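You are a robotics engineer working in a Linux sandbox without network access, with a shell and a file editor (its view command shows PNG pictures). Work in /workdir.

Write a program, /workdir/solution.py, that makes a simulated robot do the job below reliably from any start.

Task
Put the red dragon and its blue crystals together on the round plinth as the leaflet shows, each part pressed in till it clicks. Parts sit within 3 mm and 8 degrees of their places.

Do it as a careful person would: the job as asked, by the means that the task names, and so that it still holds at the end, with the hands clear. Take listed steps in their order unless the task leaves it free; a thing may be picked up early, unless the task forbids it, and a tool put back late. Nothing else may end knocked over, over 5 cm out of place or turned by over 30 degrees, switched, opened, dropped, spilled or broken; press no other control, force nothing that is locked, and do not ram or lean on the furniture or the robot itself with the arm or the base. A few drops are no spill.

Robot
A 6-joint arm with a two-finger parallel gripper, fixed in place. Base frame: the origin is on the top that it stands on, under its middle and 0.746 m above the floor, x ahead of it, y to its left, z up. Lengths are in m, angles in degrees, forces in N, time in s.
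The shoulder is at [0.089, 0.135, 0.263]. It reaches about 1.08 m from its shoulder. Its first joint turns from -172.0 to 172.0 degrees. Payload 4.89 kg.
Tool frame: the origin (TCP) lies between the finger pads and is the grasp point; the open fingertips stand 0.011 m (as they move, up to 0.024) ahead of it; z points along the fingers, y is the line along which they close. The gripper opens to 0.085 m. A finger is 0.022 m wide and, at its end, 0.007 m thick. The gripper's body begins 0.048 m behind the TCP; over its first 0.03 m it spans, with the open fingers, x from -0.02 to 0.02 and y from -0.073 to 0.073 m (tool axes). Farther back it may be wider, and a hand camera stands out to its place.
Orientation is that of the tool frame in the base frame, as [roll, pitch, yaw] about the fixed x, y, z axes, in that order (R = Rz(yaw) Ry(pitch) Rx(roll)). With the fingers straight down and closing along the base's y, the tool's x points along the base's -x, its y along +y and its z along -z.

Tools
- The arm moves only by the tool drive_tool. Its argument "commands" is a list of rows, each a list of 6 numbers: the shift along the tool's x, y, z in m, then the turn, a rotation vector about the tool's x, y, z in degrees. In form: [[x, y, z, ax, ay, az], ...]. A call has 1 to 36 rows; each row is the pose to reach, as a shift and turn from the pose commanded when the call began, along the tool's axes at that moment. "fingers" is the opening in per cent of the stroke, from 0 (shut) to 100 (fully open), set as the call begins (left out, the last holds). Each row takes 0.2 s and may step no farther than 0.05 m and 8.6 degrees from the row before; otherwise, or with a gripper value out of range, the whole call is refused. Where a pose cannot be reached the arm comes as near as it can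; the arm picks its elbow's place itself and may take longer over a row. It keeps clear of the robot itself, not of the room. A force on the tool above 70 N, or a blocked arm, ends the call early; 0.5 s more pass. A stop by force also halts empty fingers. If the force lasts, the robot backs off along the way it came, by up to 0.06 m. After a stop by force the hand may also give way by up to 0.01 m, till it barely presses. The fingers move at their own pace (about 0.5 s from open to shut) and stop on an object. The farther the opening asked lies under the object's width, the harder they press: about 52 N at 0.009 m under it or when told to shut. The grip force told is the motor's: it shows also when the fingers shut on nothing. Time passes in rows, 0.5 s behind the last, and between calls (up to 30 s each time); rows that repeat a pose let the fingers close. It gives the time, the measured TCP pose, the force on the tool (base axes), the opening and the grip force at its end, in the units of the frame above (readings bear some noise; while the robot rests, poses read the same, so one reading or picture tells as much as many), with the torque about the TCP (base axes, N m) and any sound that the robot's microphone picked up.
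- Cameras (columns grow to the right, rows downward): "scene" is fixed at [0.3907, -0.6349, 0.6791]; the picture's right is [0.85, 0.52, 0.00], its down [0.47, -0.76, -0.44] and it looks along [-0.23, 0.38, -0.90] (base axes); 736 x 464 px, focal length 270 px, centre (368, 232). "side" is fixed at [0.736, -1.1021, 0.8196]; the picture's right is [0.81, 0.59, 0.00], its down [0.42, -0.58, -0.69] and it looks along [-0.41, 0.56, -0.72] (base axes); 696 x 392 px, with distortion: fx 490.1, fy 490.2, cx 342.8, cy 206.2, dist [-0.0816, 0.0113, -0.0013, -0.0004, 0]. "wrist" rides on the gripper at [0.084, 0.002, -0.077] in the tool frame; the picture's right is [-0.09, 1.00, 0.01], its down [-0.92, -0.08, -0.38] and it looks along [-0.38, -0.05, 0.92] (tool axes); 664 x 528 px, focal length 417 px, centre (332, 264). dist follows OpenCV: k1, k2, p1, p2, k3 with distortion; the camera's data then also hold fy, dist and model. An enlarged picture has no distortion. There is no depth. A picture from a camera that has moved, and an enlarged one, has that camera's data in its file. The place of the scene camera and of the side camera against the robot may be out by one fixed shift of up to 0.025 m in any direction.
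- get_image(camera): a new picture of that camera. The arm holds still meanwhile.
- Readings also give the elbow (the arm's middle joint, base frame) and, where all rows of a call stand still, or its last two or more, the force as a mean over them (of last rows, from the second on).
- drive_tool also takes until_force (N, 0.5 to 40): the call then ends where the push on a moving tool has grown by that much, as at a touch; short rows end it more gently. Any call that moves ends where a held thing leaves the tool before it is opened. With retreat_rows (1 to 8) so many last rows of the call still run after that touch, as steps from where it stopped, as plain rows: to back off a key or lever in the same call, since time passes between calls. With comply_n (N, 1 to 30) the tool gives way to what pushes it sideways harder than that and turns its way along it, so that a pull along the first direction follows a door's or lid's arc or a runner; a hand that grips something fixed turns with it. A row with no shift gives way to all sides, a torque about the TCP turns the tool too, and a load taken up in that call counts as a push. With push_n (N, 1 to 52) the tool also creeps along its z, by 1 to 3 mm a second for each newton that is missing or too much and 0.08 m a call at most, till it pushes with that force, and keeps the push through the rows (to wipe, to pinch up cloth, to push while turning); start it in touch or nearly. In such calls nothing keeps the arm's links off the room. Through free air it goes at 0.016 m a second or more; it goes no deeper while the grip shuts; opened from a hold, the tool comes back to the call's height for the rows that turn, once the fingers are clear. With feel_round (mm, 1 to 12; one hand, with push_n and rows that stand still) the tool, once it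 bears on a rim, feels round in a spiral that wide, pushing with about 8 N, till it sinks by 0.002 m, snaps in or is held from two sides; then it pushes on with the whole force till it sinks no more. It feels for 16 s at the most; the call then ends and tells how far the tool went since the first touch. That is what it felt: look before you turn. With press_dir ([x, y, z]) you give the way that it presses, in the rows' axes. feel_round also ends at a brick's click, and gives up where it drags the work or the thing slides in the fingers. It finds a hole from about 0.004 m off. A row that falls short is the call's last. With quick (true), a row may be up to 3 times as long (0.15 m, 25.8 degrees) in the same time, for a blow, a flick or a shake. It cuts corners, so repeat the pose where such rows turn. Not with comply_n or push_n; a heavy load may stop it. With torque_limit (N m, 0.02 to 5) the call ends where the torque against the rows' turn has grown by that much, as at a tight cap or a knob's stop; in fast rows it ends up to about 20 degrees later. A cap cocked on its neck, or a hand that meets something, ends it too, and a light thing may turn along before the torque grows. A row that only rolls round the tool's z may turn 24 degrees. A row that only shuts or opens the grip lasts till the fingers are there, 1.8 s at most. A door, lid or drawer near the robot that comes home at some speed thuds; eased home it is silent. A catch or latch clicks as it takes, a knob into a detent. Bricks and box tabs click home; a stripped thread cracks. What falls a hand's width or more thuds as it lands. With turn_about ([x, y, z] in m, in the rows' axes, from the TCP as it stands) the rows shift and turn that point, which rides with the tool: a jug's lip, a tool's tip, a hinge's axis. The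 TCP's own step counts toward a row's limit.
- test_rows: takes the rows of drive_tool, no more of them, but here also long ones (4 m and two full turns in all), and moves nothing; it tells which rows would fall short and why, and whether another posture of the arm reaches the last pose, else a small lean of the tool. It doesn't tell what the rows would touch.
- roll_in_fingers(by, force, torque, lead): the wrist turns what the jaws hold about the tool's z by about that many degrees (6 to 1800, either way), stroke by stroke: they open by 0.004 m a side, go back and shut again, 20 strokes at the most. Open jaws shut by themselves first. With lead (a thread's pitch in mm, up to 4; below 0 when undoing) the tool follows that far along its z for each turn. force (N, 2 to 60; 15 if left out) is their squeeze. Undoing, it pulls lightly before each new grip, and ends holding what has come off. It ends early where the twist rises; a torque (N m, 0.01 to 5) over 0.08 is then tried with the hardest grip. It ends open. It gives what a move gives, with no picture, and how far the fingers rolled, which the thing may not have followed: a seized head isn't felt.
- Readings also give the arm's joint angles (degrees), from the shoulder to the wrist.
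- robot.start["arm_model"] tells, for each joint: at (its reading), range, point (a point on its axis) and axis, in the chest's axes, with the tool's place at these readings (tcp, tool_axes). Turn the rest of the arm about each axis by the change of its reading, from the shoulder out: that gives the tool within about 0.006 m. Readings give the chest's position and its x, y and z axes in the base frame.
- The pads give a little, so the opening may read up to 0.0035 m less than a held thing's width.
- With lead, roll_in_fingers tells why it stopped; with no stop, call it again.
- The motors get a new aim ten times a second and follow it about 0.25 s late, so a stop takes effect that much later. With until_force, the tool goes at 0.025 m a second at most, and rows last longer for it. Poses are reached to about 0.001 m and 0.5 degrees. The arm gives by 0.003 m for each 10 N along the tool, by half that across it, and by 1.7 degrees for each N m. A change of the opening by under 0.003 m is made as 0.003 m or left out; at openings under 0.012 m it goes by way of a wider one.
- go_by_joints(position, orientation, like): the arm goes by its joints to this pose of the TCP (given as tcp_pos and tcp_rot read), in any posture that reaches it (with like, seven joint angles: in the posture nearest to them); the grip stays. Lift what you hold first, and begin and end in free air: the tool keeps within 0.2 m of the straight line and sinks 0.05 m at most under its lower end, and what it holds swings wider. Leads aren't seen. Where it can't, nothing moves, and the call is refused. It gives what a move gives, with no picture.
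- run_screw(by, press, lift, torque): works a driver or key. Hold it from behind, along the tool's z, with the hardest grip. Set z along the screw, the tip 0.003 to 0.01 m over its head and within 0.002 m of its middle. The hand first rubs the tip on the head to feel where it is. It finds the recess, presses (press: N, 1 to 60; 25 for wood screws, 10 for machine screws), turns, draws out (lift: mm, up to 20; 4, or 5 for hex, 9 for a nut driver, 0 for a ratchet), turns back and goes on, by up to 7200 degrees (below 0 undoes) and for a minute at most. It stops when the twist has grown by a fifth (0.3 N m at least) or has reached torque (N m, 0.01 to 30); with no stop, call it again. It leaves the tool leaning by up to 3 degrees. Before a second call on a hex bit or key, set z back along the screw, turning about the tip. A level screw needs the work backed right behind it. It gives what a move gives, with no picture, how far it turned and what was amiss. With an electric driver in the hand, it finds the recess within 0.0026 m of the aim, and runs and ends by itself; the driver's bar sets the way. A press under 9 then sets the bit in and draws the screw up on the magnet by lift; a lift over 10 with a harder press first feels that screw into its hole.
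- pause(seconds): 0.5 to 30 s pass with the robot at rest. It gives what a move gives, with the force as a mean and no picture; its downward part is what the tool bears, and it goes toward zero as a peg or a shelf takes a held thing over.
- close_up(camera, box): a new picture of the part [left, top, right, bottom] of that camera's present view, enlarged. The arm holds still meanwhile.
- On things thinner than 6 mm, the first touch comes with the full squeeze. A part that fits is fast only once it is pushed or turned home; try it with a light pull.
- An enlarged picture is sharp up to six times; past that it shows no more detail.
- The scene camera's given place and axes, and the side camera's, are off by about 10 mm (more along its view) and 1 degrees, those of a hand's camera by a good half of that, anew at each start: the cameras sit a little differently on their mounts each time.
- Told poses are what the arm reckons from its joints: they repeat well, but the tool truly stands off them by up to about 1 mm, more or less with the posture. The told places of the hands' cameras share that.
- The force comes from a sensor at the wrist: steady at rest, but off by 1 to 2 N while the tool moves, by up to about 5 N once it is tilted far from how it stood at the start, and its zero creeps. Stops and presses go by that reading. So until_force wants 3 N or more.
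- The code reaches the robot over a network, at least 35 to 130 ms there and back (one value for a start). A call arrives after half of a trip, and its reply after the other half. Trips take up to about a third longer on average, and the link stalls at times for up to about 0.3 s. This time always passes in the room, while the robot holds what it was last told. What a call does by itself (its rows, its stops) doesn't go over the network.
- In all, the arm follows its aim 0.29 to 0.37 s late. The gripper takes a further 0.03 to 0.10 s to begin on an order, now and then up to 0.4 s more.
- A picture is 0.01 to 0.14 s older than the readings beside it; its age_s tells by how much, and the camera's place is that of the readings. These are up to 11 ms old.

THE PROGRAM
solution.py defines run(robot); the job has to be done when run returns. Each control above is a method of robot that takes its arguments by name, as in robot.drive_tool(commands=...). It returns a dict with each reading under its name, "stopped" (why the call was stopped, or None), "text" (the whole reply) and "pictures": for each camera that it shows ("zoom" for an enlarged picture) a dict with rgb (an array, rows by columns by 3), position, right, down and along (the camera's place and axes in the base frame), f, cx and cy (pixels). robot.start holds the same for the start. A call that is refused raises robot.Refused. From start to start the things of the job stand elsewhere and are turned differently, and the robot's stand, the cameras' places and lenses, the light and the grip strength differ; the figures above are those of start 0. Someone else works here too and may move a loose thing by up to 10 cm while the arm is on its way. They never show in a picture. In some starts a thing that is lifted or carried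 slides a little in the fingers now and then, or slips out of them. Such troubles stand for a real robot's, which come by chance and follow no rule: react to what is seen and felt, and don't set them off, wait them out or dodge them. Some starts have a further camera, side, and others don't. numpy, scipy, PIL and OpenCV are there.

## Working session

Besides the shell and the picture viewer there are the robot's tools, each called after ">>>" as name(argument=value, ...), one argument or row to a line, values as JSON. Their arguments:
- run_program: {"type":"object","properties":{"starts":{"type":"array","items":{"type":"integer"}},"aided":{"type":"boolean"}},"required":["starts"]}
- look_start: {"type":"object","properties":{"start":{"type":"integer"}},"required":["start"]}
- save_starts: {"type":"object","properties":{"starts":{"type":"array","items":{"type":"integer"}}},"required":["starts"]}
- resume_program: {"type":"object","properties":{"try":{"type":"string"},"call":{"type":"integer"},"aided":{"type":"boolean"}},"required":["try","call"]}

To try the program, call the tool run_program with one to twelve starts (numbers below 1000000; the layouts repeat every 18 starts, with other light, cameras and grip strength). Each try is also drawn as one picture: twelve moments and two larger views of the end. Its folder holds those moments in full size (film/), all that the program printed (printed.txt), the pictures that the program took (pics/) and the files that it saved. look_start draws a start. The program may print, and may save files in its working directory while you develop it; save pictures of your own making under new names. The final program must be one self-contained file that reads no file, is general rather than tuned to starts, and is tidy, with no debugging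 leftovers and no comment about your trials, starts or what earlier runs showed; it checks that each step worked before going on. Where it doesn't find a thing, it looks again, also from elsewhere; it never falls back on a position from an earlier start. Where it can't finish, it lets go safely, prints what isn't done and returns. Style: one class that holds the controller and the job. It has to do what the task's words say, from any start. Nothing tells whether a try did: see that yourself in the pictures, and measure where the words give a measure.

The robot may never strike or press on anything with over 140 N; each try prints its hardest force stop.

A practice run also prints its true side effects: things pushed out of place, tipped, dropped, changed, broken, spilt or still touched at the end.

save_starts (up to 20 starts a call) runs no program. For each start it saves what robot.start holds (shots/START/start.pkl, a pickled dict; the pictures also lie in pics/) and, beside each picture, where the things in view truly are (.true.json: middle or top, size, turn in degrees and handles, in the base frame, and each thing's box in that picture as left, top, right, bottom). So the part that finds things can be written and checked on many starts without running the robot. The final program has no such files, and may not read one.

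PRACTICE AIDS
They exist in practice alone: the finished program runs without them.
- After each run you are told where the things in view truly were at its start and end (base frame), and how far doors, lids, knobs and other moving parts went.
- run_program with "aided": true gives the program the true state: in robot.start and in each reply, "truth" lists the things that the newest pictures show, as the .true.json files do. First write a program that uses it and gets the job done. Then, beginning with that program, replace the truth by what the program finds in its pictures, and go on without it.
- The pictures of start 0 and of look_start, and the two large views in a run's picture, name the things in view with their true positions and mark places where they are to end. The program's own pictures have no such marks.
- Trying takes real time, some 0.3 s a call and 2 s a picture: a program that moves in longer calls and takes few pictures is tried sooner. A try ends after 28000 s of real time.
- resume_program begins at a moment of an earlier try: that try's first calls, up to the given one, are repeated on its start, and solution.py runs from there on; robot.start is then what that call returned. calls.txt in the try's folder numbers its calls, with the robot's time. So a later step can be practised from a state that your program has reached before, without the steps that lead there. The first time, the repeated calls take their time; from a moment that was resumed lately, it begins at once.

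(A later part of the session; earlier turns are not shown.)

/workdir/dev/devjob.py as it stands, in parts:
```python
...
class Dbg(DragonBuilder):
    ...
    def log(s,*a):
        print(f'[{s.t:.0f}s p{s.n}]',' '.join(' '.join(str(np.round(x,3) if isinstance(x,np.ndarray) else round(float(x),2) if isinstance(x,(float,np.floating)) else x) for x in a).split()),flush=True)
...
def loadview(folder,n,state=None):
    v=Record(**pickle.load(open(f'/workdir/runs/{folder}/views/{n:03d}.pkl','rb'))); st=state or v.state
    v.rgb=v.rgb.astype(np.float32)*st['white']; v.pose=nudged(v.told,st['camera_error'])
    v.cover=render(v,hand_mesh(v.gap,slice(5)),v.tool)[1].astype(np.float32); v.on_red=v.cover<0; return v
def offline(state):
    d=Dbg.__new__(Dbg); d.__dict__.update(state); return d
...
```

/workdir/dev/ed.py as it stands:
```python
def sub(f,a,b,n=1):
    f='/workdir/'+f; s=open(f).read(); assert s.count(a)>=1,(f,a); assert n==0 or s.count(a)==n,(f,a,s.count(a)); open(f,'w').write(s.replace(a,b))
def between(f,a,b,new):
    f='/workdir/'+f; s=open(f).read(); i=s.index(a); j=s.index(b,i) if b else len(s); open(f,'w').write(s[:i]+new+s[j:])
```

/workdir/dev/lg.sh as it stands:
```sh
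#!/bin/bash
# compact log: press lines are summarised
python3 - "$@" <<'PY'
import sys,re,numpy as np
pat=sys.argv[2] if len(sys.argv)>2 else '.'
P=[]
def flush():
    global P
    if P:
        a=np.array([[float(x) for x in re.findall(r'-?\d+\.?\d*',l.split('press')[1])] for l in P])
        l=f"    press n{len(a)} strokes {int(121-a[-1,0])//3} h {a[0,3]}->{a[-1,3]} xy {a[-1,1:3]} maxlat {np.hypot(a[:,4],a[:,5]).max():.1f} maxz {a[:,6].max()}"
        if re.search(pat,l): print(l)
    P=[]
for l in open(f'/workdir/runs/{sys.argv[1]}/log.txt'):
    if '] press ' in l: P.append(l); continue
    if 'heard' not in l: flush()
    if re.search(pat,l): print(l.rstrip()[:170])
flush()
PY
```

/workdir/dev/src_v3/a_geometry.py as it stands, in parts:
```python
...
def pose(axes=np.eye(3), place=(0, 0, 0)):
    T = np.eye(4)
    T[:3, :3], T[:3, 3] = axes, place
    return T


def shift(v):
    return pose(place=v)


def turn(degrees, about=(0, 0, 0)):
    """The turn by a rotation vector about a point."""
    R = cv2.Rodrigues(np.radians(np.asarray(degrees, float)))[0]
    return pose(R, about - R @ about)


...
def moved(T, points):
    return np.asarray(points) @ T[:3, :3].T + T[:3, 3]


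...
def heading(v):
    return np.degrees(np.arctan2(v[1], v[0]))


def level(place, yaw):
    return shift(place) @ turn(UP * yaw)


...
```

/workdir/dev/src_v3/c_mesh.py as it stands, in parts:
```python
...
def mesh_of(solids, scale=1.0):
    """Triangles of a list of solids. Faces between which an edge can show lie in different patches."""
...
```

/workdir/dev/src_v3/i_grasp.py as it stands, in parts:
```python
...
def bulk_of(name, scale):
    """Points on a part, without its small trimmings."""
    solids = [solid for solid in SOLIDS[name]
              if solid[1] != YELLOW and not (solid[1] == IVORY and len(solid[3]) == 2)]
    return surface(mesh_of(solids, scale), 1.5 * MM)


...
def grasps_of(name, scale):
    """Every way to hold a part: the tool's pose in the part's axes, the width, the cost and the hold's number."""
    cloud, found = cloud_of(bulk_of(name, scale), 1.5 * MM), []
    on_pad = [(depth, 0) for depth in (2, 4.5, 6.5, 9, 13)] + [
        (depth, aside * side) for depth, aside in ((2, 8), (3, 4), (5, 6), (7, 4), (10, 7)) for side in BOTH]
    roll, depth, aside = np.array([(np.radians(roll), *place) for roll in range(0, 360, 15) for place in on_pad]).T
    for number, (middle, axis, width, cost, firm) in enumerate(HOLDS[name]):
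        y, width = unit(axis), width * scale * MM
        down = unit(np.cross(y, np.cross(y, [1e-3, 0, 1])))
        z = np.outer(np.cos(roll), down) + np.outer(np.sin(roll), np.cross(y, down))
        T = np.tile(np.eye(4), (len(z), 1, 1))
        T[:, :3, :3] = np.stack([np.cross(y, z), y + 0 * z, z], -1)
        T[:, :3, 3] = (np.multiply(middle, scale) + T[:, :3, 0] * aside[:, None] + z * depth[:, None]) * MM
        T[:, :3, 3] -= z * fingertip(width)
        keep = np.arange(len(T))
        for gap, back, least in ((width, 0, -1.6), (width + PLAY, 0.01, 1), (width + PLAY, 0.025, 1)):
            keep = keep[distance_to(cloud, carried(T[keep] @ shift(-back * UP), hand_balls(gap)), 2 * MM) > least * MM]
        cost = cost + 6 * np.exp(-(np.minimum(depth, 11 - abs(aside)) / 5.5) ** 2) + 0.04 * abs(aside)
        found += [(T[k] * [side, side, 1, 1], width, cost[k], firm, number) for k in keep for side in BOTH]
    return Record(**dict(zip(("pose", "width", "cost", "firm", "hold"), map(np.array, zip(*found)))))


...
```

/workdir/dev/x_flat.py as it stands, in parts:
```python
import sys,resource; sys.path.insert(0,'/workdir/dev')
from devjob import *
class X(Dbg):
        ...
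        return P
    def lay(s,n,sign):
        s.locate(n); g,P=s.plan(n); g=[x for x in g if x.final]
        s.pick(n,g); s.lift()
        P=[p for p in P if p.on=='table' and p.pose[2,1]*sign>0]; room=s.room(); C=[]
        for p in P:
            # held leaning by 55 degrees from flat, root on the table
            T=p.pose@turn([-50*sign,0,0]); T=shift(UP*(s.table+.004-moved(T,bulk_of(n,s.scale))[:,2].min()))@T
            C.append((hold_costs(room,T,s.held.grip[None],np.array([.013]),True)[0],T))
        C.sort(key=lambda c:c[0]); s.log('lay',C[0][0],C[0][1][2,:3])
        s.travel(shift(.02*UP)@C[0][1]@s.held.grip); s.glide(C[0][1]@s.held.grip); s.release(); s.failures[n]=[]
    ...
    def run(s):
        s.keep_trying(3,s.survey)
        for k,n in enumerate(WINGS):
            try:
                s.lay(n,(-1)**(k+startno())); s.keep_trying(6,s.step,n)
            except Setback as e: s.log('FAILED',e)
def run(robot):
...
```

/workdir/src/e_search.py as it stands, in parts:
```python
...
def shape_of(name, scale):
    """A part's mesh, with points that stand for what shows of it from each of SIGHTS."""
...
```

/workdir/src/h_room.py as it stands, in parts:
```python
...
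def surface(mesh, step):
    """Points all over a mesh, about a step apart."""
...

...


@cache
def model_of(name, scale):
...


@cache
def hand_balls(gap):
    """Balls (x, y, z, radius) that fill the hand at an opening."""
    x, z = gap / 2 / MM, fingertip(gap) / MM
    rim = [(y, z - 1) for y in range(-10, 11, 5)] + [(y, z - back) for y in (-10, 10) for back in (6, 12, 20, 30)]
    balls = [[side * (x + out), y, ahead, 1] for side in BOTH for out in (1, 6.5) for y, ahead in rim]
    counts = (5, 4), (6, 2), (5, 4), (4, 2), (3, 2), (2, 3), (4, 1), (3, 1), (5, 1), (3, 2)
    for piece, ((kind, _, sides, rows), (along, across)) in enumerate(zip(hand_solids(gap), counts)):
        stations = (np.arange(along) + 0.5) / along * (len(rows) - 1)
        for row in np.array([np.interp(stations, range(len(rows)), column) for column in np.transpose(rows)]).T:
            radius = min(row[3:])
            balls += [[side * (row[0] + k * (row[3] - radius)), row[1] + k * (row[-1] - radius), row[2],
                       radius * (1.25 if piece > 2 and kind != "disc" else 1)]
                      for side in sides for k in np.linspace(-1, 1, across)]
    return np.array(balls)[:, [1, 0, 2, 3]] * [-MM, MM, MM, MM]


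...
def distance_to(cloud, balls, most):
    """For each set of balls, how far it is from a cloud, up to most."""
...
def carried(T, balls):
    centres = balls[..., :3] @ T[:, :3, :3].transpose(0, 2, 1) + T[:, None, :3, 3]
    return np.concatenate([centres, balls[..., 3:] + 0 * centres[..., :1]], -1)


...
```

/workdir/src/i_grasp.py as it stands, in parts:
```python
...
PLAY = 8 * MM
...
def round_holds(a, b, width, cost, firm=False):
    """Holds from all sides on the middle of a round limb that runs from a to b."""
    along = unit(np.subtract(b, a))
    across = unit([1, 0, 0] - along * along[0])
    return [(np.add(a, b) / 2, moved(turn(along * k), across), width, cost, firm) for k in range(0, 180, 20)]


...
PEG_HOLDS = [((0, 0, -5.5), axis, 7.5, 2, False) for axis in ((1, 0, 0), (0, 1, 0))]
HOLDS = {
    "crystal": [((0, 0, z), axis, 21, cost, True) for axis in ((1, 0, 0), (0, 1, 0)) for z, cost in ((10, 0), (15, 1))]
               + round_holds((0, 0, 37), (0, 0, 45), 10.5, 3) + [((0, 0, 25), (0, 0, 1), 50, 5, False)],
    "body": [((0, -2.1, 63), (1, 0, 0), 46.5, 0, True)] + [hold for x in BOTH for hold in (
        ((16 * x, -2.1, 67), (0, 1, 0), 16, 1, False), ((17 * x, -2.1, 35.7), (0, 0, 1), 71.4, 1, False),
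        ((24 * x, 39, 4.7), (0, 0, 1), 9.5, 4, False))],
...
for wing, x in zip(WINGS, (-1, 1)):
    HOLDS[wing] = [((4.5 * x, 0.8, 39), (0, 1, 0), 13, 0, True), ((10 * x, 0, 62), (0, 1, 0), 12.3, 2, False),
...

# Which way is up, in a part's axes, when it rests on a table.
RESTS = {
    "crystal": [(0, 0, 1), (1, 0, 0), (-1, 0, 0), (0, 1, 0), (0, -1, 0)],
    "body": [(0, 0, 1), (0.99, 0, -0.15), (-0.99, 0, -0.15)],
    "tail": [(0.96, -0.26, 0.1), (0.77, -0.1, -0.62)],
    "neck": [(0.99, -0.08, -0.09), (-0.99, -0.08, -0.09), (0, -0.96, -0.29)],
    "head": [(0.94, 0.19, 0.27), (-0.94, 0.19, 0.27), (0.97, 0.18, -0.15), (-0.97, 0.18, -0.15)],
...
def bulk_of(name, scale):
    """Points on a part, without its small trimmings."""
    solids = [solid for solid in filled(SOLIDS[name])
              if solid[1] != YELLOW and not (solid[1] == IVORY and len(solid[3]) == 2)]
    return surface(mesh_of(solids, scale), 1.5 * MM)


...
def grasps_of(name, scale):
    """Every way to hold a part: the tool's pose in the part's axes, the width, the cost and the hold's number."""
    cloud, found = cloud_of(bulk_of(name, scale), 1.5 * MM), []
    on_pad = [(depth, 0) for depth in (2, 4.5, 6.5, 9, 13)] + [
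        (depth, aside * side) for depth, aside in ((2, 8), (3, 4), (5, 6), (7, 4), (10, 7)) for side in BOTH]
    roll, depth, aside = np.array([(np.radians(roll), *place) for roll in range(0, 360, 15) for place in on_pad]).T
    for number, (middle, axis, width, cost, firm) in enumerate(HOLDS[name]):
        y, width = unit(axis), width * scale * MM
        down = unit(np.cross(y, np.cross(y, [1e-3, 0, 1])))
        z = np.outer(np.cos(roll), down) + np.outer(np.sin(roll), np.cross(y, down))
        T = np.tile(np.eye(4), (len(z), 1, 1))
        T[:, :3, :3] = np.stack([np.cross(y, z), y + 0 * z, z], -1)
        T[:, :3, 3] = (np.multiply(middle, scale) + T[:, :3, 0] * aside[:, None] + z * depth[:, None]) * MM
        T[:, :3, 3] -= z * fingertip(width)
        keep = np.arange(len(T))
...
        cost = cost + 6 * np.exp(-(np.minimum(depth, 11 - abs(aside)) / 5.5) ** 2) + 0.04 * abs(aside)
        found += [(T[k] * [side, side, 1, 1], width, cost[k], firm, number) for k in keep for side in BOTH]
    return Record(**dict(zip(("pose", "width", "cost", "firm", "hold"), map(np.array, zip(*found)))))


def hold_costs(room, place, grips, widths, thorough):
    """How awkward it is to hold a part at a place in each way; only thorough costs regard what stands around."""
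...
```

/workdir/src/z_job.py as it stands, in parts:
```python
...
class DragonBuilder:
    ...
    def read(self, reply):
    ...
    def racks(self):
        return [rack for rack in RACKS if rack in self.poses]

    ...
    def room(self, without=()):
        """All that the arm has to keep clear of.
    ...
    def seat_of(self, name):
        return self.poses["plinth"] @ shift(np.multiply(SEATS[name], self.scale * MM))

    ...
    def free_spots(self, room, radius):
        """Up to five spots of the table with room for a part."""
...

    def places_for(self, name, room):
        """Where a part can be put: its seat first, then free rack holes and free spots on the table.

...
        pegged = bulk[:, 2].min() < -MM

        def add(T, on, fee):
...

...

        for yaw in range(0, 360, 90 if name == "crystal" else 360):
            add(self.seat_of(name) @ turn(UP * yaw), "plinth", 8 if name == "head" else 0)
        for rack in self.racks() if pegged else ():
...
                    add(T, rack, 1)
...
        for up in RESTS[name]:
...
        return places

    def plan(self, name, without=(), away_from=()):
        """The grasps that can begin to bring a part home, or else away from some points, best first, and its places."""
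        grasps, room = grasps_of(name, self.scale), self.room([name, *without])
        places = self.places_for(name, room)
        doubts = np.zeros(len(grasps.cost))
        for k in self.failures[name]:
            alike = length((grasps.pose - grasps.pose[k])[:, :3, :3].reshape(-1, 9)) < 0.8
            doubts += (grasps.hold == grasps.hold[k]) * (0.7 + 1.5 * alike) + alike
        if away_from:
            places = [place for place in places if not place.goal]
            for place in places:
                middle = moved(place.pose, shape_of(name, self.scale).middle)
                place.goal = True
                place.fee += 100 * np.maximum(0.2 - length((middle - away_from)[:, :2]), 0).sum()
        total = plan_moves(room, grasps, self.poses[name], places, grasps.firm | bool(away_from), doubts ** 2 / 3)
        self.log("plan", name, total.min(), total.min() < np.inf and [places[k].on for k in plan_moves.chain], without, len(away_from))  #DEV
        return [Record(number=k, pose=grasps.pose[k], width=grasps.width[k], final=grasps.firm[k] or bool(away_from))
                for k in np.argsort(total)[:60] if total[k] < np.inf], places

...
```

```bash
cd /workdir && cat > /tmp/e.py <<'E'
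import sys; sys.path.insert(0,'/workdir/dev')
from ed import *
Z='src/z_job.py'
between('src/i_grasp.py','    HOLDS[wing] =','\n# Which way is up','''    HOLDS[wing] = [((4.5 * x, 0.8, 39), (0, 1, 0), 13, 0, True), ((10 * x, 0, 62), (0, 1, 0), 12.3, 2, False),
                   ((0, 0, 3), (1, 0, 0), 16, 2, False)] + PEG_HOLDS
    HOLDS[wing] += round_holds((2.8 * x, 0.7, 28), (6.4 * x, 0.8, 48), 13, 2)
''')
sub('src/i_grasp.py','for solid in SOLIDS[name]\n','for solid in filled(SOLIDS[name])\n')
sub('src/i_grasp.py','''        for gap, back, least in ((width, 0, -1.6), (width + PLAY, 0.01, 1), (width + PLAY, 0.025, 1)):
            keep = keep[distance_to(cloud, carried(T[keep] @ shift(-back * UP), hand_balls(gap)), 2 * MM) > least * MM]
''','''        for play, back, least in ((0, 0, -1.6), (PLAY, 0, -0.3), (PLAY, 0.01, 1), (PLAY, 0.025, 1)):
            balls = carried(T[keep] @ shift(-back * UP), hand_balls(width + play))
            keep = keep[distance_to(cloud, balls, 2 * MM) > least * MM]
''')
between('src/h_room.py','@cache\ndef model_of','@cache\ndef hand_balls','''def filled(solids):
    """Solids with the scallops of their sheets filled in, so that no finger gets caught there."""
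    return [(*head, np.array(rows)[ConvexHull(np.array(rows)[:, ::2]).vertices] if head[0] == "sheet" else rows)
            for *head, rows in solids]


@cache
def model_of(name, scale):
    return Record(mesh=mesh_of(SOLIDS[name], scale),
                  skin=surface(mesh_of(filled(SOLIDS[name]), scale), {"stand": 12, "leaflet": 5}.get(name, 2) * MM))


''')
between(Z,'    def places_for','    def plan(','''    def places_for(self, name, room):
        """Where a part can be put: its seat first, then free rack holes and free spots on the table.

        A wing can also lean on a rack, which lets a finger get under it."""
        bulk, shape, mm, places = bulk_of(name, self.scale), shape_of(name, self.scale), self.scale * MM, []
        pegged = bulk[:, 2].min() < -MM

        def add(T, on, fee):
            depth = 0 if on == "table" else (10.5 if pegged else 6.8) * mm
            places.append(Record(pose=T, on=on, depth=depth, fee=fee, left=fee + 5, misses=0, goal=on == "plinth"))

        def is_free(points):
            return np.isinf(room.cloud.tree.query(points, distance_upper_bound=6 * MM)[0]).all()

        for yaw in range(0, 360, 90 if name == "crystal" else 360):
            add(self.seat_of(name) @ turn(UP * yaw), "plinth", 8 if name == "head" else 0)
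        for rack in self.racks() if pegged else ():
            for y, yaw in product((0,) + RACK_HOLES[rack], range(0, 360, 90)):
                T = self.poses[rack] @ level([0, y * mm, RACK_TOP * mm], yaw)
                if is_free(moved(T, bulk[bulk[:, 2] > 8 * MM])):
                    add(T, rack, 1)
        spots = list(self.free_spots(room, shape.radius))
        for up in RESTS[name]:
            lying = pose(Rotation.align_vectors(UP, up)[0].as_matrix())
            for spot, yaw in product(spots, range(0, 360, 45)):
                T = lying @ shift(-shape.middle)
                add(level(spot - UP * moved(T, bulk)[:, 2].min(), yaw) @ T, "table", 0.5 if up[2] == 1 else 2)
            leaning = turn([0, -23, 0]) @ turn(-UP * heading(lying[:, 2])) @ lying @ shift(shape.middle * [-1, 0, 0])
            for rack, y, yaw in product(self.racks() if name in WINGS else (), (-35, -90, -145), (0, 180)):
                T = self.poses[rack] @ level([0, y * mm, 8 * mm], yaw) @ shift([-79 * mm, 0, 0]) @ leaning
                if is_free(moved(T, bulk) + 0.01 * UP):
                    add(T, "table", 2)
        return places

''')
E
python3 /tmp/e.py; cat > /tmp/t.py <<'E'
import sys; sys.path.insert(0,'/workdir/dev')
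from fake import *
import collections
n='left wing'
d=offline(loadview('030_start10',123).state); d.t=0; G=grasps_of(n,d.scale); print(collections.Counter(G.hold.tolist()))
def show(d):
    g,p=d.plan(n); print([(G.hold[x.number].item(),x.pose[:3,2].round(2),G.cost[x.number].round(1).item()) for x in g[:2]])
    c=hold_costs(d.room([n]),d.poses[n],G.pose,G.width,True); print(collections.Counter(G.hold[c<np.inf].tolist())); return p
p=show(d); L=[q for q in p if q.on=='table' and q.pose[2,2]>.2]; print(len(L),'leaning')
tree=d.room([n]).cloud.tree
for q in L:
    b=moved(q.pose,bulk_of(n,d.scale)); print('up',q.pose[2,:3],'over table',(b[:,2].min()-d.table)/MM,'to rack (5 up)',tree.query(b+.005*UP)[0].min()/MM,'left',q.left)
for q in L[::3]+[q for q in p if q.on=='table' and q.pose[2,2]<.2][::9]:
    d.poses[n]=q.pose; print('up',q.pose[2,:3]); show(d)
E
python3 /tmp/t.py
```

```text
Counter({10: 510, 0: 480, 1: 472, 9: 442, 11: 342, 8: 266, 2: 264, 12: 170, 3: 162, 4: 142, 7: 98, 13: 40, 6: 16})
[0s p123] plan left wing 13.68 ['plinth', 'plinth'] () 0
[(6, array([ 0.13, -0.7 , -0.7 ]), 7.6), (6, array([ 0.13, -0.7 , -0.7 ]), 7.6)]
Counter({6: 8, 3: 6, 2: 4})
22 leaning
up [ 0.0746 -0.9324  0.3537] over table -3.3648064821820247 to rack (5 up) 2.4084529238727383 left 16.322593688964844
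up [ 0.0746 -0.9324  0.3537] over table -3.3648064821820247 to rack (5 up) 1.905997126057276 left 16.741944313049316
up [ 0.0746 -0.9324  0.3537] over table -3.3648064821820247 to rack (5 up) 1.9788512591445069 left 16.280960083007812
up [ 0.0746 -0.9324  0.3537] over table -3.3648064821820247 to rack (5 up) 2.5199852041478734 left 16.727027893066406
up [ 0.0746 -0.9324  0.3537] over table -3.3648064821820247 to rack (5 up) 1.945655245733222 left 16.255672454833984
up [ 0.0746 -0.9324  0.3537] over table -3.3648064821820247 to rack (5 up) 2.433710732542977 left 17.015186309814453
up [ 0.0746 -0.9324  0.3537] over table -3.8331797613887773 to rack (5 up) 1.8467382143644437 left 20.5064754486084
up [ 0.0746 -0.9324  0.3537] over table -3.8331797613887773 to rack (5 up) 2.2217936532273916 left 16.569480895996094
up [ 0.0746 -0.9324  0.3537] over table -3.8331797613887773 to rack (5 up) 2.23199695821761 left 18.05553436279297
up [ 0.0746 -0.9324  0.3537] over table -3.8331797613887773 to rack (5 up) 1.9455323069102624 left 16.562231063842773
up [ 0.0746 -0.9324  0.3537] over table -3.8331797613887773 to rack (5 up) 2.4149266153340125 left 17.098609924316406
up [ 0.0746 -0.9324  0.3537] over table -3.8331797613887773 to rack (5 up) 1.8756729243292358 left 16.55760955810547
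up [-0.1469  0.9087  0.3907] over table 7.59968288718571 to rack (5 up) 13.81538337420528 left 8.493522644042969
up [-0.1469  0.9087  0.3907] over table 7.59968288718571 to rack (5 up) 5.172622953585398 left 12.73789119720459
up [-0.1469  0.9087  0.3907] over table 7.59968288718571 to rack (5 up) 13.866789462103121 left 8.11056137084961
up [-0.1469  0.9087  0.3907] over table 7.59968288718571 to rack (5 up) 13.627840838911371 left 12.721719741821289
up [-0.1469  0.9087  0.3907] over table 7.59968288718571 to rack (5 up) 13.849358459770011 left 7.853657245635986
up [-0.1469  0.9087  0.3907] over table 7.59968288718571 to rack (5 up) 14.160142210741585 left 12.72313404083252
up [-0.1469  0.9087  0.3907] over table 7.131309607978958 to rack (5 up) 13.710395500597086 left 13.300363540649414
up [-0.1469  0.9087  0.3907] over table 7.131309607978958 to rack (5 up) 13.792558371102524 left 7.961773872375488
up [-0.1469  0.9087  0.3907] over table 7.131309607978958 to rack (5 up) 13.924456688870631 left 7.830564022064209
up [-0.1469  0.9087  0.3907] over table 7.131309607978958 to rack (5 up) 13.858933078212033 left 7.763497352600098
up [ 0.0746 -0.9324  0.3537]
[0s p123] plan left wing 11.68 ['plinth', 'plinth'] () 0
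[(13, array([ 0.14,  0.7 , -0.7 ]), 7.6), (13, array([ 0.22,  0.84, -0.49]), 7.6)]
Counter({13: 12, 2: 2})
up [ 0.0746 -0.9324  0.3537]
[0s p123] plan left wing 11.73 ['plinth', 'plinth'] () 0
[(13, array([ 0.14,  0.7 , -0.7 ]), 7.6), (13, array([ 0.22,  0.84, -0.49]), 7.6)]
Counter({12: 14, 13: 10, 2: 4})
up [ 0.0746 -0.9324  0.3537]
[0s p123] plan left wing 26.93 ['table', 'plinth', 'plinth'] () 0
[(13, array([0.38, 0.89, 0.25]), 6.6), (13, array([0.38, 0.89, 0.25]), 6.6)]
Counter({13: 7, 2: 1})
up [ 0.0746 -0.9324  0.3537]
[0s p123] plan left wing 13.12 ['plinth', 'plinth'] () 0
[(13, array([ 0.22,  0.84, -0.49]), 7.6), (12, array([ 0.51,  0.7 , -0.5 ]), 5.1)]
Counter({13: 21, 12: 8, 2: 1})
up [-0.1469  0.9087  0.3907]
[0s p123] plan left wing 10.24 ['right rack', 'plinth'] () 0
[(7, array([ 0.38, -0.6 , -0.7 ]), 4.9), (8, array([ 0.73, -0.47, -0.5 ]), 2.4)]
Counter({8: 40, 7: 24, 2: 5, 3: 4, 6: 3})
up [-0.1469  0.9087  0.3907]
[0s p123] plan left wing 8.57 ['left rack', 'plinth'] () 0
[(8, array([ 0.58, -0.41, -0.7 ]), 2.4), (8, array([ 0.58, -0.41, -0.7 ]), 2.4)]
Counter({8: 52, 7: 50, 6: 8, 3: 2, 2: 1})
up [-0.1469  0.9087  0.3907]
[0s p123] plan left wing 11.52 ['right rack', 'plinth'] () 0
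[(7, array([ 0.23, -0.46, -0.86]), 4.9), (7, array([ 0.38, -0.6 , -0.7 ]), 4.9)]
Counter({7: 9, 6: 2, 2: 1, 3: 1, 8: 1})
up [-0.1469  0.9087  0.3907]
[0s p123] plan left wing 9.34 ['left rack', 'plinth'] () 0
[(8, array([ 0.58, -0.41, -0.7 ]), 2.4), (8, array([ 0.39, -0.32, -0.86]), 3.3)]
Counter({8: 51, 7: 21, 2: 14, 3: 12, 6: 3})
up [ 0.0797 -0.996  -0.0398]
[0s p123] plan left wing 39.74 ['table', 'table', 'plinth', 'plinth'] () 0
[(3, array([ 0.,  1., -0.]), 4.9), (3, array([ 0.,  1., -0.]), 4.9)]
Counter({2: 15, 3: 13})
up [ 0.0797 -0.996  -0.0398]
[0s p123] plan left wing 40.74 ['table', 'table', 'plinth', 'plinth'] () 0
[(2, array([-0.  ,  0.97,  0.26]), 7.6), (2, array([-0.  ,  0.97,  0.26]), 7.6)]
Counter({2: 10, 3: 4})
up [ 0.0797 -0.996  -0.0398]
[0s p123] plan left wing 39.32 ['table', 'table', 'plinth', 'plinth'] () 0
[(2, array([ 0.,  1., -0.]), 6.6), (2, array([ 0.,  1., -0.]), 6.6)]
Counter({2: 25, 3: 2})
up [-0.1595  0.9872 -0.    ]
[0s p123] plan left wing 13.96 ['plinth', 'plinth'] () 0
[(6, array([ 0.13, -0.7 , -0.7 ]), 7.6), (6, array([ 0.13, -0.7 , -0.7 ]), 7.6)]
Counter({3: 12, 2: 10, 6: 9})
up [-0.1595  0.9872 -0.    ]
[0s p123] plan left wing 18.77 ['left rack', 'plinth'] () 0
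[(6, array([ 0.29, -0.92, -0.26]), 7.6), (6, array([ 0.35, -0.94, -0.  ]), 7.6)]
Counter({3: 9, 2: 7, 6: 6})
up [-0.1595  0.9872 -0.    ]
[0s p123] plan left wing 16.45 ['left rack', 'plinth'] () 0
[(6, array([ 0.29, -0.92, -0.26]), 7.6), (3, array([ 0.  , -0.97, -0.26]), 7.6)]
Counter({2: 9, 3: 9, 6: 6})
```

```bash
cd /workdir && cat > /tmp/e.py <<'E'
import sys; sys.path.insert(0,'/workdir/dev')
from ed import *
Z='src/z_job.py'
between('src/h_room.py','def filled','@cache\ndef model_of','''def filled(solids):
    """Solids with their sheets as the fingers meet them: somewhat thicker, and without scallops."""
    for kind, colour, sides, rows in solids:
        if kind == "sheet":
            rows = np.array(rows)[ConvexHull(np.array(rows)[:, ::2]).vertices]
            yield kind, colour, sides, rows + [0, 1.8, 0]
        yield kind, colour, sides, rows


''')
between(Z,'            leaning = turn','                if is_free(moved(T, bulk) +','''            leaning = turn([0, -23, 0]) @ turn(-UP * heading(lying[:, 2])) @ lying
            leaning[:3, 3] = -79 * mm, -moved(leaning, shape.middle)[1], -moved(leaning, bulk)[:, 2].min()
            for rack, y, yaw in product(self.racks() if name in WINGS else (), (-35, -90, -145), (0, 180)):
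                T = self.poses[rack] @ level([0, y * mm, 0], yaw) @ leaning
''')
E
python3 /tmp/e.py; python3 /tmp/t.py | awk 'NR<6||NR>24||NR%4==0' | cut -c1-150
```

```text
Counter({10: 510, 0: 458, 1: 450, 9: 418, 11: 338, 2: 258, 8: 188, 12: 170, 3: 162, 4: 142, 7: 44, 13: 42})
[0s p123] plan left wing 25.67 ['table', 'left rack', 'plinth'] () 0
[(3, array([ 0.  , -0.87, -0.5 ]), 7.6), (2, array([ 0.  , -0.97, -0.26]), 7.6)]
Counter({3: 6, 2: 2})
22 leaning
up [ 0.0746 -0.9324  0.3537] over table 0.013733185301549426 to rack (5 up) 5.140454104799039 left 14.185445785522461
up [ 0.0746 -0.9324  0.3537] over table -0.454640093905204 to rack (5 up) 5.121561779569826 left 17.06659698486328
up [ 0.0746 -0.9324  0.3537] over table -0.454640093905204 to rack (5 up) 5.198413887735696 left 15.754802703857422
up [-0.1469  0.9087  0.3907] over table 0.013733185301549426 to rack (5 up) 5.783957456736686 left 17.719980239868164
up [-0.1469  0.9087  0.3907] over table -0.454640093905204 to rack (5 up) 5.621641897393087 left 15.054803848266602
up [-0.1469  0.9087  0.3907] over table -0.454640093905204 to rack (5 up) 5.8820498524133225 left 13.380149841308594
up [-0.1469  0.9087  0.3907] over table -0.454640093905204 to rack (5 up) 5.930610411440666 left 13.287288665771484
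up [-0.1469  0.9087  0.3907] over table -0.454640093905204 to rack (5 up) 5.987363828489981 left 17.6368350982666
up [ 0.0746 -0.9324  0.3537]
[0s p123] plan left wing 11.32 ['plinth', 'plinth'] () 0
[(13, array([ 0.22,  0.84, -0.49]), 6.6), (2, array([ 0.  ,  0.87, -0.5 ]), 4.9)]
Counter({13: 15, 2: 8, 3: 3})
up [ 0.0746 -0.9324  0.3537]
[0s p123] plan left wing 10.19 ['left rack', 'plinth'] () 0
[(12, array([ 0.51,  0.7 , -0.5 ]), 3.5), (12, array([ 0.51,  0.7 , -0.5 ]), 3.3)]
Counter({12: 48, 2: 16, 13: 12, 3: 5})
up [ 0.0746 -0.9324  0.3537]
[0s p123] plan left wing 23.8 ['table', 'left rack', 'plinth'] () 0
[(2, array([ 0.  ,  0.87, -0.5 ]), 4.9), (2, array([ 0.  ,  0.87, -0.5 ]), 6.6)]
Counter({2: 10, 13: 7, 3: 1})
up [ 0.0746 -0.9324  0.3537]
[0s p123] plan left wing 11.11 ['left rack', 'plinth'] () 0
[(12, array([ 0.51,  0.7 , -0.5 ]), 3.5), (12, array([ 0.51,  0.7 , -0.5 ]), 3.3)]
Counter({12: 32, 13: 25, 2: 12, 3: 3})
up [-0.1469  0.9087  0.3907]
[0s p123] plan left wing 13.77 ['left rack', 'plinth'] () 0
[(7, array([ 0.51, -0.7 , -0.5 ]), 6.6), (7, array([ 0.38, -0.6 , -0.7 ]), 7.6)]
Counter({8: 15, 7: 13, 2: 1, 3: 1})
up [-0.1469  0.9087  0.3907]
[0s p123] plan left wing 12.7 ['right rack', 'plinth'] () 0
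[(7, array([ 0.38, -0.6 , -0.7 ]), 7.6), (7, array([ 0.38, -0.6 , -0.7 ]), 7.6)]
Counter({7: 28, 8: 10, 3: 1})
up [-0.1469  0.9087  0.3907]
[0s p123] plan left wing inf False () 0
[]
Counter()
up [-0.1469  0.9087  0.3907]
[0s p123] plan left wing 12.64 ['right rack', 'plinth'] () 0
[(7, array([ 0.23, -0.46, -0.86]), 7.6), (7, array([ 0.51, -0.7 , -0.5 ]), 6.6)]
Counter({7: 9, 2: 2, 8: 2})
up [ 0.0797 -0.996  -0.0398]
[0s p123] plan left wing 24.87 ['table', 'left rack', 'plinth'] () 0
[(2, array([-0.  ,  0.97,  0.26]), 7.6), (2, array([-0.  ,  0.97,  0.26]), 7.6)]
Counter({2: 30, 3: 16})
up [ 0.0797 -0.996  -0.0398]
[0s p123] plan left wing 24.95 ['table', 'left rack', 'plinth'] () 0
[(2, array([-0.  ,  0.97,  0.26]), 7.6), (2, array([-0.  ,  0.97,  0.26]), 7.6)]
Counter({2: 22, 3: 4})
up [ 0.0797 -0.996  -0.0398]
[0s p123] plan left wing 23.27 ['table', 'left rack', 'plinth'] () 0
[(2, array([ 0.  ,  0.97, -0.26]), 6.6), (2, array([ 0.  ,  0.97, -0.26]), 6.6)]
Counter({2: 40, 3: 2})
up [-0.1595  0.9872 -0.    ]
[0s p123] plan left wing 25.24 ['table', 'left rack', 'plinth'] () 0
[(3, array([ 0.  , -0.87, -0.5 ]), 7.6), (2, array([ 0.  , -0.97, -0.26]), 7.6)]
Counter({3: 12, 2: 6})
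up [-0.1595  0.9872 -0.    ]
[0s p123] plan left wing 39.74 ['table', 'table', 'left rack', 'plinth'] () 0
[(3, array([ 0., -1.,  0.]), 6.6), (3, array([ 0., -1.,  0.]), 6.6)]
Counter({3: 9, 2: 5})
up [-0.1595  0.9872 -0.    ]
[0s p123] plan left wing 28.74 ['table', 'right rack', 'plinth'] () 0
[(2, array([ 0.  , -0.97, -0.26]), 7.6), (3, array([ 0., -1.,  0.]), 6.6)]
Counter({3: 9, 2: 6})
```

```bash
cd /workdir && python3 - <<'E'
s=open('dev/x_flat.py').read()
s=s.replace("    def lay(s,n,sign):","    def free_spots(s,room,r): return list(super().free_spots(room,r)) or list(super().free_spots(room,.75*r))\n    def lay(s,n,sign):")
s=s.replace("except Setback as e: s.log('FAILED',e)","except Setback as e: s.log('FAILED',e); break")
open('dev/x_flat.py','w').write(s); open('solution.py','w').write(s)
E
```

```text
(no output)
```

>>> run_program(
  starts=[1,5,6,10,11,12],
  aided=true,
)

```text
start 1: the program ran to its end; ended at 333 s after 236 calls; force stops 0; side effects: none; picture: runs/035_start1/film.png
truly, at the start (base frame, m): dragon plinth middle [0.529, -0.373, 0.013], turned 104.0 degrees; crystal cluster middle [0.411, -0.247, 0.01], turned -155.0 degrees; dragon body middle [0.728, -0.514, 0.024], turned 51.0 degrees; dragon tail middle [0.633, -0.599, 0.012], turned 13.0 degrees; dragon wing middle [0.509, -0.579, 0.063], turned 129.0 degrees; dragon wing middle [0.212, -0.208, 0.063], turned 129.0 degrees; dragon neck middle [0.257, -0.37, 0.009], turned 52.0 degrees; dragon head middle [0.319, -0.413, 0.009], turned 69.0 degrees; leaflet middle [0.162, -0.536, 0.128], turned 118.0 degrees
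truly, at the end (base frame, m): dragon plinth middle [0.529, -0.373, 0.013], turned 104.0 degrees; crystal cluster middle [0.414, -0.258, 0.01], turned -155.0 degrees; dragon body middle [0.728, -0.514, 0.024], turned 51.0 degrees; dragon tail middle [0.633, -0.599, 0.012], turned 13.0 degrees; dragon wing middle [0.519, -0.513, 0.064], turned -141.0 degrees; dragon wing middle [0.337, -0.108, 0.064], turned 129.0 degrees; dragon neck middle [0.257, -0.37, 0.009], turned 52.0 degrees; dragon head middle [0.319, -0.413, 0.009], turned 69.0 degrees
[333s p53] UPRIGHT | setbacks 0 upright 2

start 5: the program ran to its end; ended at 457 s after 305 calls; force stops 0; side effects: none; picture: runs/035_start5/film.png
truly, at the start (base frame, m): dragon plinth middle [0.196, -0.56, 0.009], turned 63.0 degrees; crystal cluster middle [0.283, -0.328, 0.006], turned -108.0 degrees; dragon body middle [0.257, -0.838, 0.02], turned 70.0 degrees; dragon tail middle [0.382, -0.713, 0.016], turned 8.0 degrees; dragon wing middle [0.166, -0.794, 0.06], turned 89.0 degrees; dragon wing middle [0.177, -0.319, 0.06], turned 89.0 degrees; dragon neck middle [0.43, -0.496, 0.006], turned -114.0 degrees; dragon head middle [0.436, -0.308, 0.005], turned 42.0 degrees; leaflet middle [-0.1, -0.598, 0.139], turned 95.0 degrees
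truly, at the end (base frame, m): dragon plinth middle [0.196, -0.56, 0.009], turned 63.0 degrees; crystal cluster middle [0.283, -0.328, 0.006], turned -108.0 degrees; dragon body middle [0.257, -0.838, 0.02], turned 70.0 degrees; dragon tail middle [0.382, -0.713, 0.016], turned 8.0 degrees; dragon wing middle [0.377, -0.754, 0.06], turned 179.0 degrees; dragon wing middle [0.291, -0.372, 0.06], turned 179.0 degrees; dragon neck middle [0.43, -0.496, 0.006], turned -114.0 degrees; dragon head middle [0.436, -0.308, 0.005], turned 42.0 degrees
[457s p68] UPRIGHT | setbacks 0 upright 2

start 6: the program ran to its end; ended at 1742 s after 1091 calls; force stops 0; side effects: none; picture: runs/035_start6/film.png
truly, at the start (base frame, m): dragon plinth middle [0.552, 0.163, 0.013], turned 155.0 degrees; crystal cluster middle [0.402, 0.325, 0.009], turned 96.0 degrees; dragon body middle [0.786, -0.042, 0.026], turned 94.0 degrees; dragon tail middle [0.804, 0.194, 0.021], turned 128.0 degrees; dragon wing middle [0.828, 0.049, 0.071], turned 177.0 degrees; dragon wing middle [0.339, 0.077, 0.071], turned 177.0 degrees; dragon neck middle [0.345, 0.27, 0.009], turned -117.0 degrees; dragon head middle [0.434, -0.003, 0.009], turned 28.0 degrees; leaflet middle [0.62, -0.216, 0.131], turned 179.0 degrees
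truly, at the end (base frame, m): dragon plinth middle [0.552, 0.163, 0.013], turned 155.0 degrees; crystal cluster middle [0.402, 0.325, 0.009], turned 96.0 degrees; dragon body middle [0.786, -0.042, 0.026], turned 94.0 degrees; dragon tail middle [0.811, 0.203, 0.021], turned 142.0 degrees; dragon wing middle [0.408, 0.315, 0.074], turned -93.0 degrees; dragon wing middle [0.841, 0.103, 0.018], turned 93.0 degrees; dragon neck middle [0.345, 0.27, 0.009], turned -117.0 degrees; dragon head middle [0.434, -0.003, 0.009], turned 28.0 degrees; leaflet middle [0.62, -0.216, 0.131], turned 179.0 degrees
[1742s p333] FAILED not found | setbacks 8 upright 1

start 10: the program ran to its end; ended at 428 s after 302 calls; force stops 0; side effects: none; picture: runs/035_start10/film.png
truly, at the start (base frame, m): dragon plinth middle [0.29, -0.556, 0.007], turned 13.0 degrees; crystal cluster middle [0.118, -0.464, 0.004], turned -43.0 degrees; dragon body middle [0.229, -0.843, 0.019], turned -16.0 degrees; dragon tail middle [0.059, -0.751, 0.015], turned -96.0 degrees; dragon wing middle [0.12, -0.819, 0.061], turned 87.0 degrees; dragon wing middle [0.146, -0.338, 0.061], turned 87.0 degrees; dragon neck middle [0.12, -0.654, 0.003], turned 164.0 degrees; dragon head middle [0.403, -0.755, 0.003], turned 16.0 degrees
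truly, at the end (base frame, m): dragon plinth middle [0.215, -0.552, 0.007], turned 12.0 degrees; crystal cluster middle [0.118, -0.464, 0.004], turned -43.0 degrees; dragon body middle [0.229, -0.843, 0.019], turned -14.0 degrees; dragon tail middle [0.059, -0.751, 0.015], turned -96.0 degrees; dragon wing middle [0.232, -0.75, 0.016], turned -72.0 degrees; dragon wing middle [0.146, -0.338, 0.061], turned 87.0 degrees; dragon neck middle [0.12, -0.654, 0.003], turned 164.0 degrees; dragon head middle [0.403, -0.755, 0.003], turned 16.0 degrees
[428s p66] FAILED the right wing slipped out of the fingers | setbacks 3 upright 0

start 11: the program ran to its end; ended at 1167 s after 754 calls; force stops 0; side effects: none; picture: runs/035_start11/film.png
truly, at the start (base frame, m): dragon plinth middle [0.043, 0.568, 0.004], turned 51.0 degrees; crystal cluster middle [-0.036, 0.286, 0.001], turned -141.0 degrees; dragon body middle [0.087, 0.898, 0.015], turned 176.0 degrees; dragon tail middle [0.047, 0.8, 0.003], turned -26.0 degrees; dragon wing middle [0.194, 0.832, 0.056], turned -91.0 degrees; dragon wing middle [0.189, 0.354, 0.056], turned -91.0 degrees; dragon neck middle [0.132, 0.348, 0.001], turned 48.0 degrees; dragon head middle [0.265, 0.439, 0.001], turned 153.0 degrees; leaflet middle [0.447, 0.559, 0.133], turned -95.0 degrees
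truly, at the end (base frame, m): dragon plinth middle [0.043, 0.568, 0.004], turned 51.0 degrees; crystal cluster middle [-0.036, 0.286, 0.001], turned -141.0 degrees; dragon body middle [0.087, 0.898, 0.015], turned 176.0 degrees; dragon tail middle [0.047, 0.8, 0.003], turned -26.0 degrees; dragon wing middle [0.148, 0.722, 0.008], turned -4.0 degrees; dragon wing middle [0.189, 0.354, 0.056], turned -91.0 degrees; dragon neck middle [0.132, 0.348, 0.001], turned 48.0 degrees; dragon head middle [0.265, 0.439, 0.001], turned 153.0 degrees; leaflet middle [0.447, 0.559, 0.133], turned -95.0 degrees
[1167s p236] FAILED not found | setbacks 6 upright 0

start 12: the program ran to its end; ended at 388 s after 263 calls; force stops 0; side effects: none; picture: runs/035_start12/film.png
truly, at the start (base frame, m): dragon plinth middle [0.299, -0.49, 0.012], turned -100.0 degrees; crystal cluster middle [0.383, -0.18, 0.008], turned 17.0 degrees; dragon body middle [0.391, -0.836, 0.024], turned -5.0 degrees; dragon tail middle [0.419, -0.7, 0.011], turned 163.0 degrees; dragon wing middle [0.216, -0.765, 0.067], turned 93.0 degrees; dragon wing middle [0.187, -0.281, 0.067], turned 93.0 degrees; dragon neck middle [0.417, -0.222, 0.008], turned -37.0 degrees; dragon head middle [0.421, -0.383, 0.008], turned -131.0 degrees
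truly, at the end (base frame, m): dragon plinth middle [0.299, -0.49, 0.012], turned -100.0 degrees; crystal cluster middle [0.383, -0.18, 0.008], turned 17.0 degrees; dragon body middle [0.391, -0.836, 0.024], turned -5.0 degrees; dragon tail middle [0.419, -0.7, 0.011], turned 163.0 degrees; dragon wing middle [0.151, -0.747, 0.001], turned -36.0 degrees; dragon wing middle [0.187, -0.281, 0.067], turned 93.0 degrees; dragon neck middle [0.417, -0.222, 0.008], turned -37.0 degrees; dragon head middle [0.421, -0.383, 0.008], turned -131.0 degrees; leaflet middle [-0.001, -0.513, 0.126], turned 108.0 degrees
[388s p61] FAILED there is no way to take the right wing to its seat | setbacks 4 upright 0
```

```bash
cd /workdir && for s in 1 5 6 10 11 12; do echo "== $s"; dev/lg.sh 035_start$s | sed -n '/ lay /,$p' | grep 'lay \|locate\|grasp \|gripped\|carried\|SETB\|UPR\|FAIL' | grep -v pregrasp | head -40 | cut -d']' -f2- | cut -c1-80; done
```

```text
== 1
 lay 0.1 [-0.075 -0.328 0.942]
 locate right wing 0.49 [ 0.03 53.607] up [ 0.24 -0.88 0.4 ]
 locate right wing 0.74 [0.001 0.414] up [-0.13 -0.97 0.18]
 grasp 6 z [-0.14 0.7 -0.7 ] tilt 37.0
 gripped 11.5 11.75 [ 1.9 -0.9 7.4]
 carried to right rack 5.78 up [0. 0. 1.] tilt 46.0
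 locate right wing 0.84 [0.001 3.27 ] up [ 0.03 -0.03 1. ]
 UPRIGHT
 locate left wing 0.84 [0. 0.134] up [-0.05 -0.01 1. ]
 grasp 0 z [ 0.5 0. -0.87] tilt 27.0
 gripped 12.4 11.75 [3.5 0.5 1.1]
 lay 0.39 [-0.147 0.285 0.947]
 locate left wing 0.78 [ 0.046 54.966] up [-0.29 0.9 0.32]
 grasp 8 z [ 0.73 -0.47 -0.5 ] tilt 38.0
 gripped 11.5 11.75 [ 0.9 -1.4 1.8]
 carried to left rack 6.59 up [0. 0. 1.] tilt 61.0
 locate left wing 0.86 [0.001 3.237] up [-0.04 -0.02 1. ]
 UPRIGHT
== 5
 lay 0.11 [-0.075 -0.328 0.942]
 locate right wing 0.34 [ 0.061 74.138] up [-0.34 0.1 0.94]
 locate right wing 0.78 [0. 0.124] up [-0.08 -1. -0.04]
 grasp 2 z [ 0. 1. -0.] tilt 5.0
 gripped 13.9 14.46 [2.8 6.5 7.5]
 carried to table 15.57 up [-0.07 -0.93 0.35] tilt 22.0
 locate right wing 0.79 [0.006 4.717] up [-0.02 -0.94 0.34]
 grasp 7 z [-0.39 0.6 -0.7 ] tilt 38.0
 gripped 12.1 11.75 [0.6 1.3 6.2]
 carried to right rack 5.76 up [0. 0. 1.] tilt 46.0
 locate right wing 0.82 [0.002 2.998] up [ 0.03 -0.02 1. ]
 UPRIGHT
 locate left wing 0.85 [0. 0.058] up [-0.04 -0.01 1. ]
 grasp 0 z [ 0.26 0. -0.97] tilt 12.0
 gripped 12.4 11.75 [ 2.7 -0.9 0.3]
 lay 0.12 [-0.147 0.285 0.947]
 locate left wing 0.31 [ 0.076 78.557] up [0.69 0.07 0.72]
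 locate left wing 0.76 [0. 0.273] up [-0.29 0.9 0.33]
 grasp 8 z [ 0.73 -0.47 -0.5 ] tilt 37.0
 gripped 10.9 11.75 [0. 0.5 7.5]
 carried to left rack 6.54 up [0. 0. 1.] tilt 62.0
 locate left wing 0.84 [0.001 2.867] up [-0.03 -0.02 1. ]
 UPRIGHT
== 6
 lay 0.09 [0.147 0.285 0.947]
 locate right wing 0.81 [ 0.029 72.597] up [ 0.16 0.99 -0. ]
 grasp 2 z [ 0. -0.97 -0.26] tilt 18.0
 gripped 17.2 16.52 [-0.1 -0.5 0.7]
 carried to table 19.06 up [0.15 0.91 0.39] tilt 11.0
 locate right wing 0.79 [0.001 1. ] up [0.16 0.9 0.4 ]
 grasp 12 z [-0.51 -0.7 -0.49] tilt 24.0
 gripped 11.6 13.42 [-0.4 1.2 7.4]
 carried to left rack 6.44 up [0. 0. 1.] tilt 61.0
 SETBACK the right wing slipped out of the fingers
 SETBACK the arm was stopped on its way
 locate right wing 0.83 [0.006 0.414] up [0.05 0.03 1. ]
 UPRIGHT
 locate left wing 0.87 [0. 0.066] up [-0.04 -0.01 1. ]
 grasp 0 z [ 0.26 0. -0.97] tilt 13.0
 gripped 14.0 13.42 [0. 0.4 0.8]
 lay 0.16 [ 0.075 -0.328 0.942]
 locate left wing 0.33 [ 0.086 39.7 ] up [0.45 0.23 0.86]
 SETBACK not found
 SETBACK not found
 SETBACK not found
 SETBACK not found
 SETBACK not found
 SETBACK not found
 FAILED not found
== 10
 lay 0.1 [0.147 0.285 0.947]
 locate right wing 0.8 [ 0.023 73.203] up [0.17 0.99 0.01]
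 grasp 2 z [ 0. -0.97 -0.26] tilt 18.0
 gripped 15.5 15.36 [ 0.3 0.4 -0.7]
 carried to table 16.24 up [0.15 0.91 0.39] tilt 12.0
 locate right wing 0.77 [0. 1.272] up [0.16 0.9 0.4 ]
 grasp 11 z [-0.58 -0.41 -0.7 ] tilt 42.0
 gripped 13.9 12.48 [0.5 0.9 5.3]
 SETBACK the right wing slipped out of the fingers
 locate right wing 0.78 [0.001 0.394] up [0.17 0.99 0. ]
 grasp 2 z [ 0. -0.97 -0.26] tilt 18.0
 gripped 15.5 15.36 [1. 0.5 0.1]
 carried to table 15.99 up [0.15 0.91 0.39] tilt 11.0
 locate right wing 0.76 [0.001 0.738] up [0.16 0.9 0.4 ]
 grasp 11 z [-0.58 -0.41 -0.7 ] tilt 42.0
 gripped 14.9 12.48 [-0.7 1. 5.7]
 SETBACK the right wing slipped out of the fingers
 locate right wing 0.79 [0.002 0.3 ] up [0.17 0.99 0. ]
 grasp 2 z [ 0. -0.97 -0.26] tilt 18.0
 gripped 15.5 15.36 [ 0.8 0.2 -0.8]
 carried to table 16.13 up [0.15 0.91 0.39] tilt 12.0
 locate right wing 0.76 [0. 1.482] up [0.16 0.9 0.4 ]
 grasp 12 z [-0.07 -0.28 -0.96] tilt 49.0
 gripped 14.9 12.48 [2.8 0.7 8.7]
 carried to right rack 5.34 up [0. 0. 1.] tilt 16.0
 SETBACK the right wing slipped out of the fingers
 FAILED the right wing slipped out of the fingers
== 11
 lay 0.11 [-0.075 -0.328 0.942]
 locate right wing 0.35 [ 0.072 36.787] up [0.02 0.3 0.95]
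 SETBACK not found
 SETBACK not found
 SETBACK not found
 SETBACK not found
 SETBACK not found
 SETBACK not found
 FAILED not found
== 12
 lay 0.09 [0.147 0.285 0.947]
 locate right wing 0.84 [ 0.029 57.035] up [0.16 0.95 0.26]
 grasp 12 z [-0.38 -0.6 -0.7 ] tilt 35.0
 gripped 10.8 12.93 [3.2 1.1 6.5]
 SETBACK the right wing slipped out of the fingers
 locate right wing 0.8 [0. 0.151] up [-0.31 0.95 -0.08]
 grasp 3 z [ 0. -1. 0.] tilt 19.0
 gripped 7.2 7.46 [0.7 0.6 0.2]
 carried to table 31.13 up [ 0.16 0.99 -0. ] tilt 9.0
 locate right wing 0.69 [0. 0.624] up [ 0.15 0.99 -0.01]
 grasp 2 z [ 0. -0.97 -0.26] tilt 18.0
 gripped 16.3 15.92 [ 0.6 -0.7 0.3]
 carried to table 16.99 up [0.15 0.91 0.39] tilt 12.0
 locate right wing 0.79 [0. 0.821] up [0.16 0.9 0.4 ]
 grasp 12 z [-0.23 -0.46 -0.86] tilt 37.0
 gripped 11.5 12.93 [ 2.5 4.2 11.3]
 carried to right rack 5.53 up [0. 0. 1.] tilt 33.0
 SETBACK the right wing slipped out of the fingers
 locate right wing 0.76 [0. 0.308] up [0.17 0.99 0. ]
 SETBACK there is no way to take the right wing to its seat
 locate right wing 0.79 [0.001 0.392] up [0.17 0.99 0. ]
 SETBACK there is no way to take the right wing to its seat
 FAILED there is no way to take the right wing to its seat
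```

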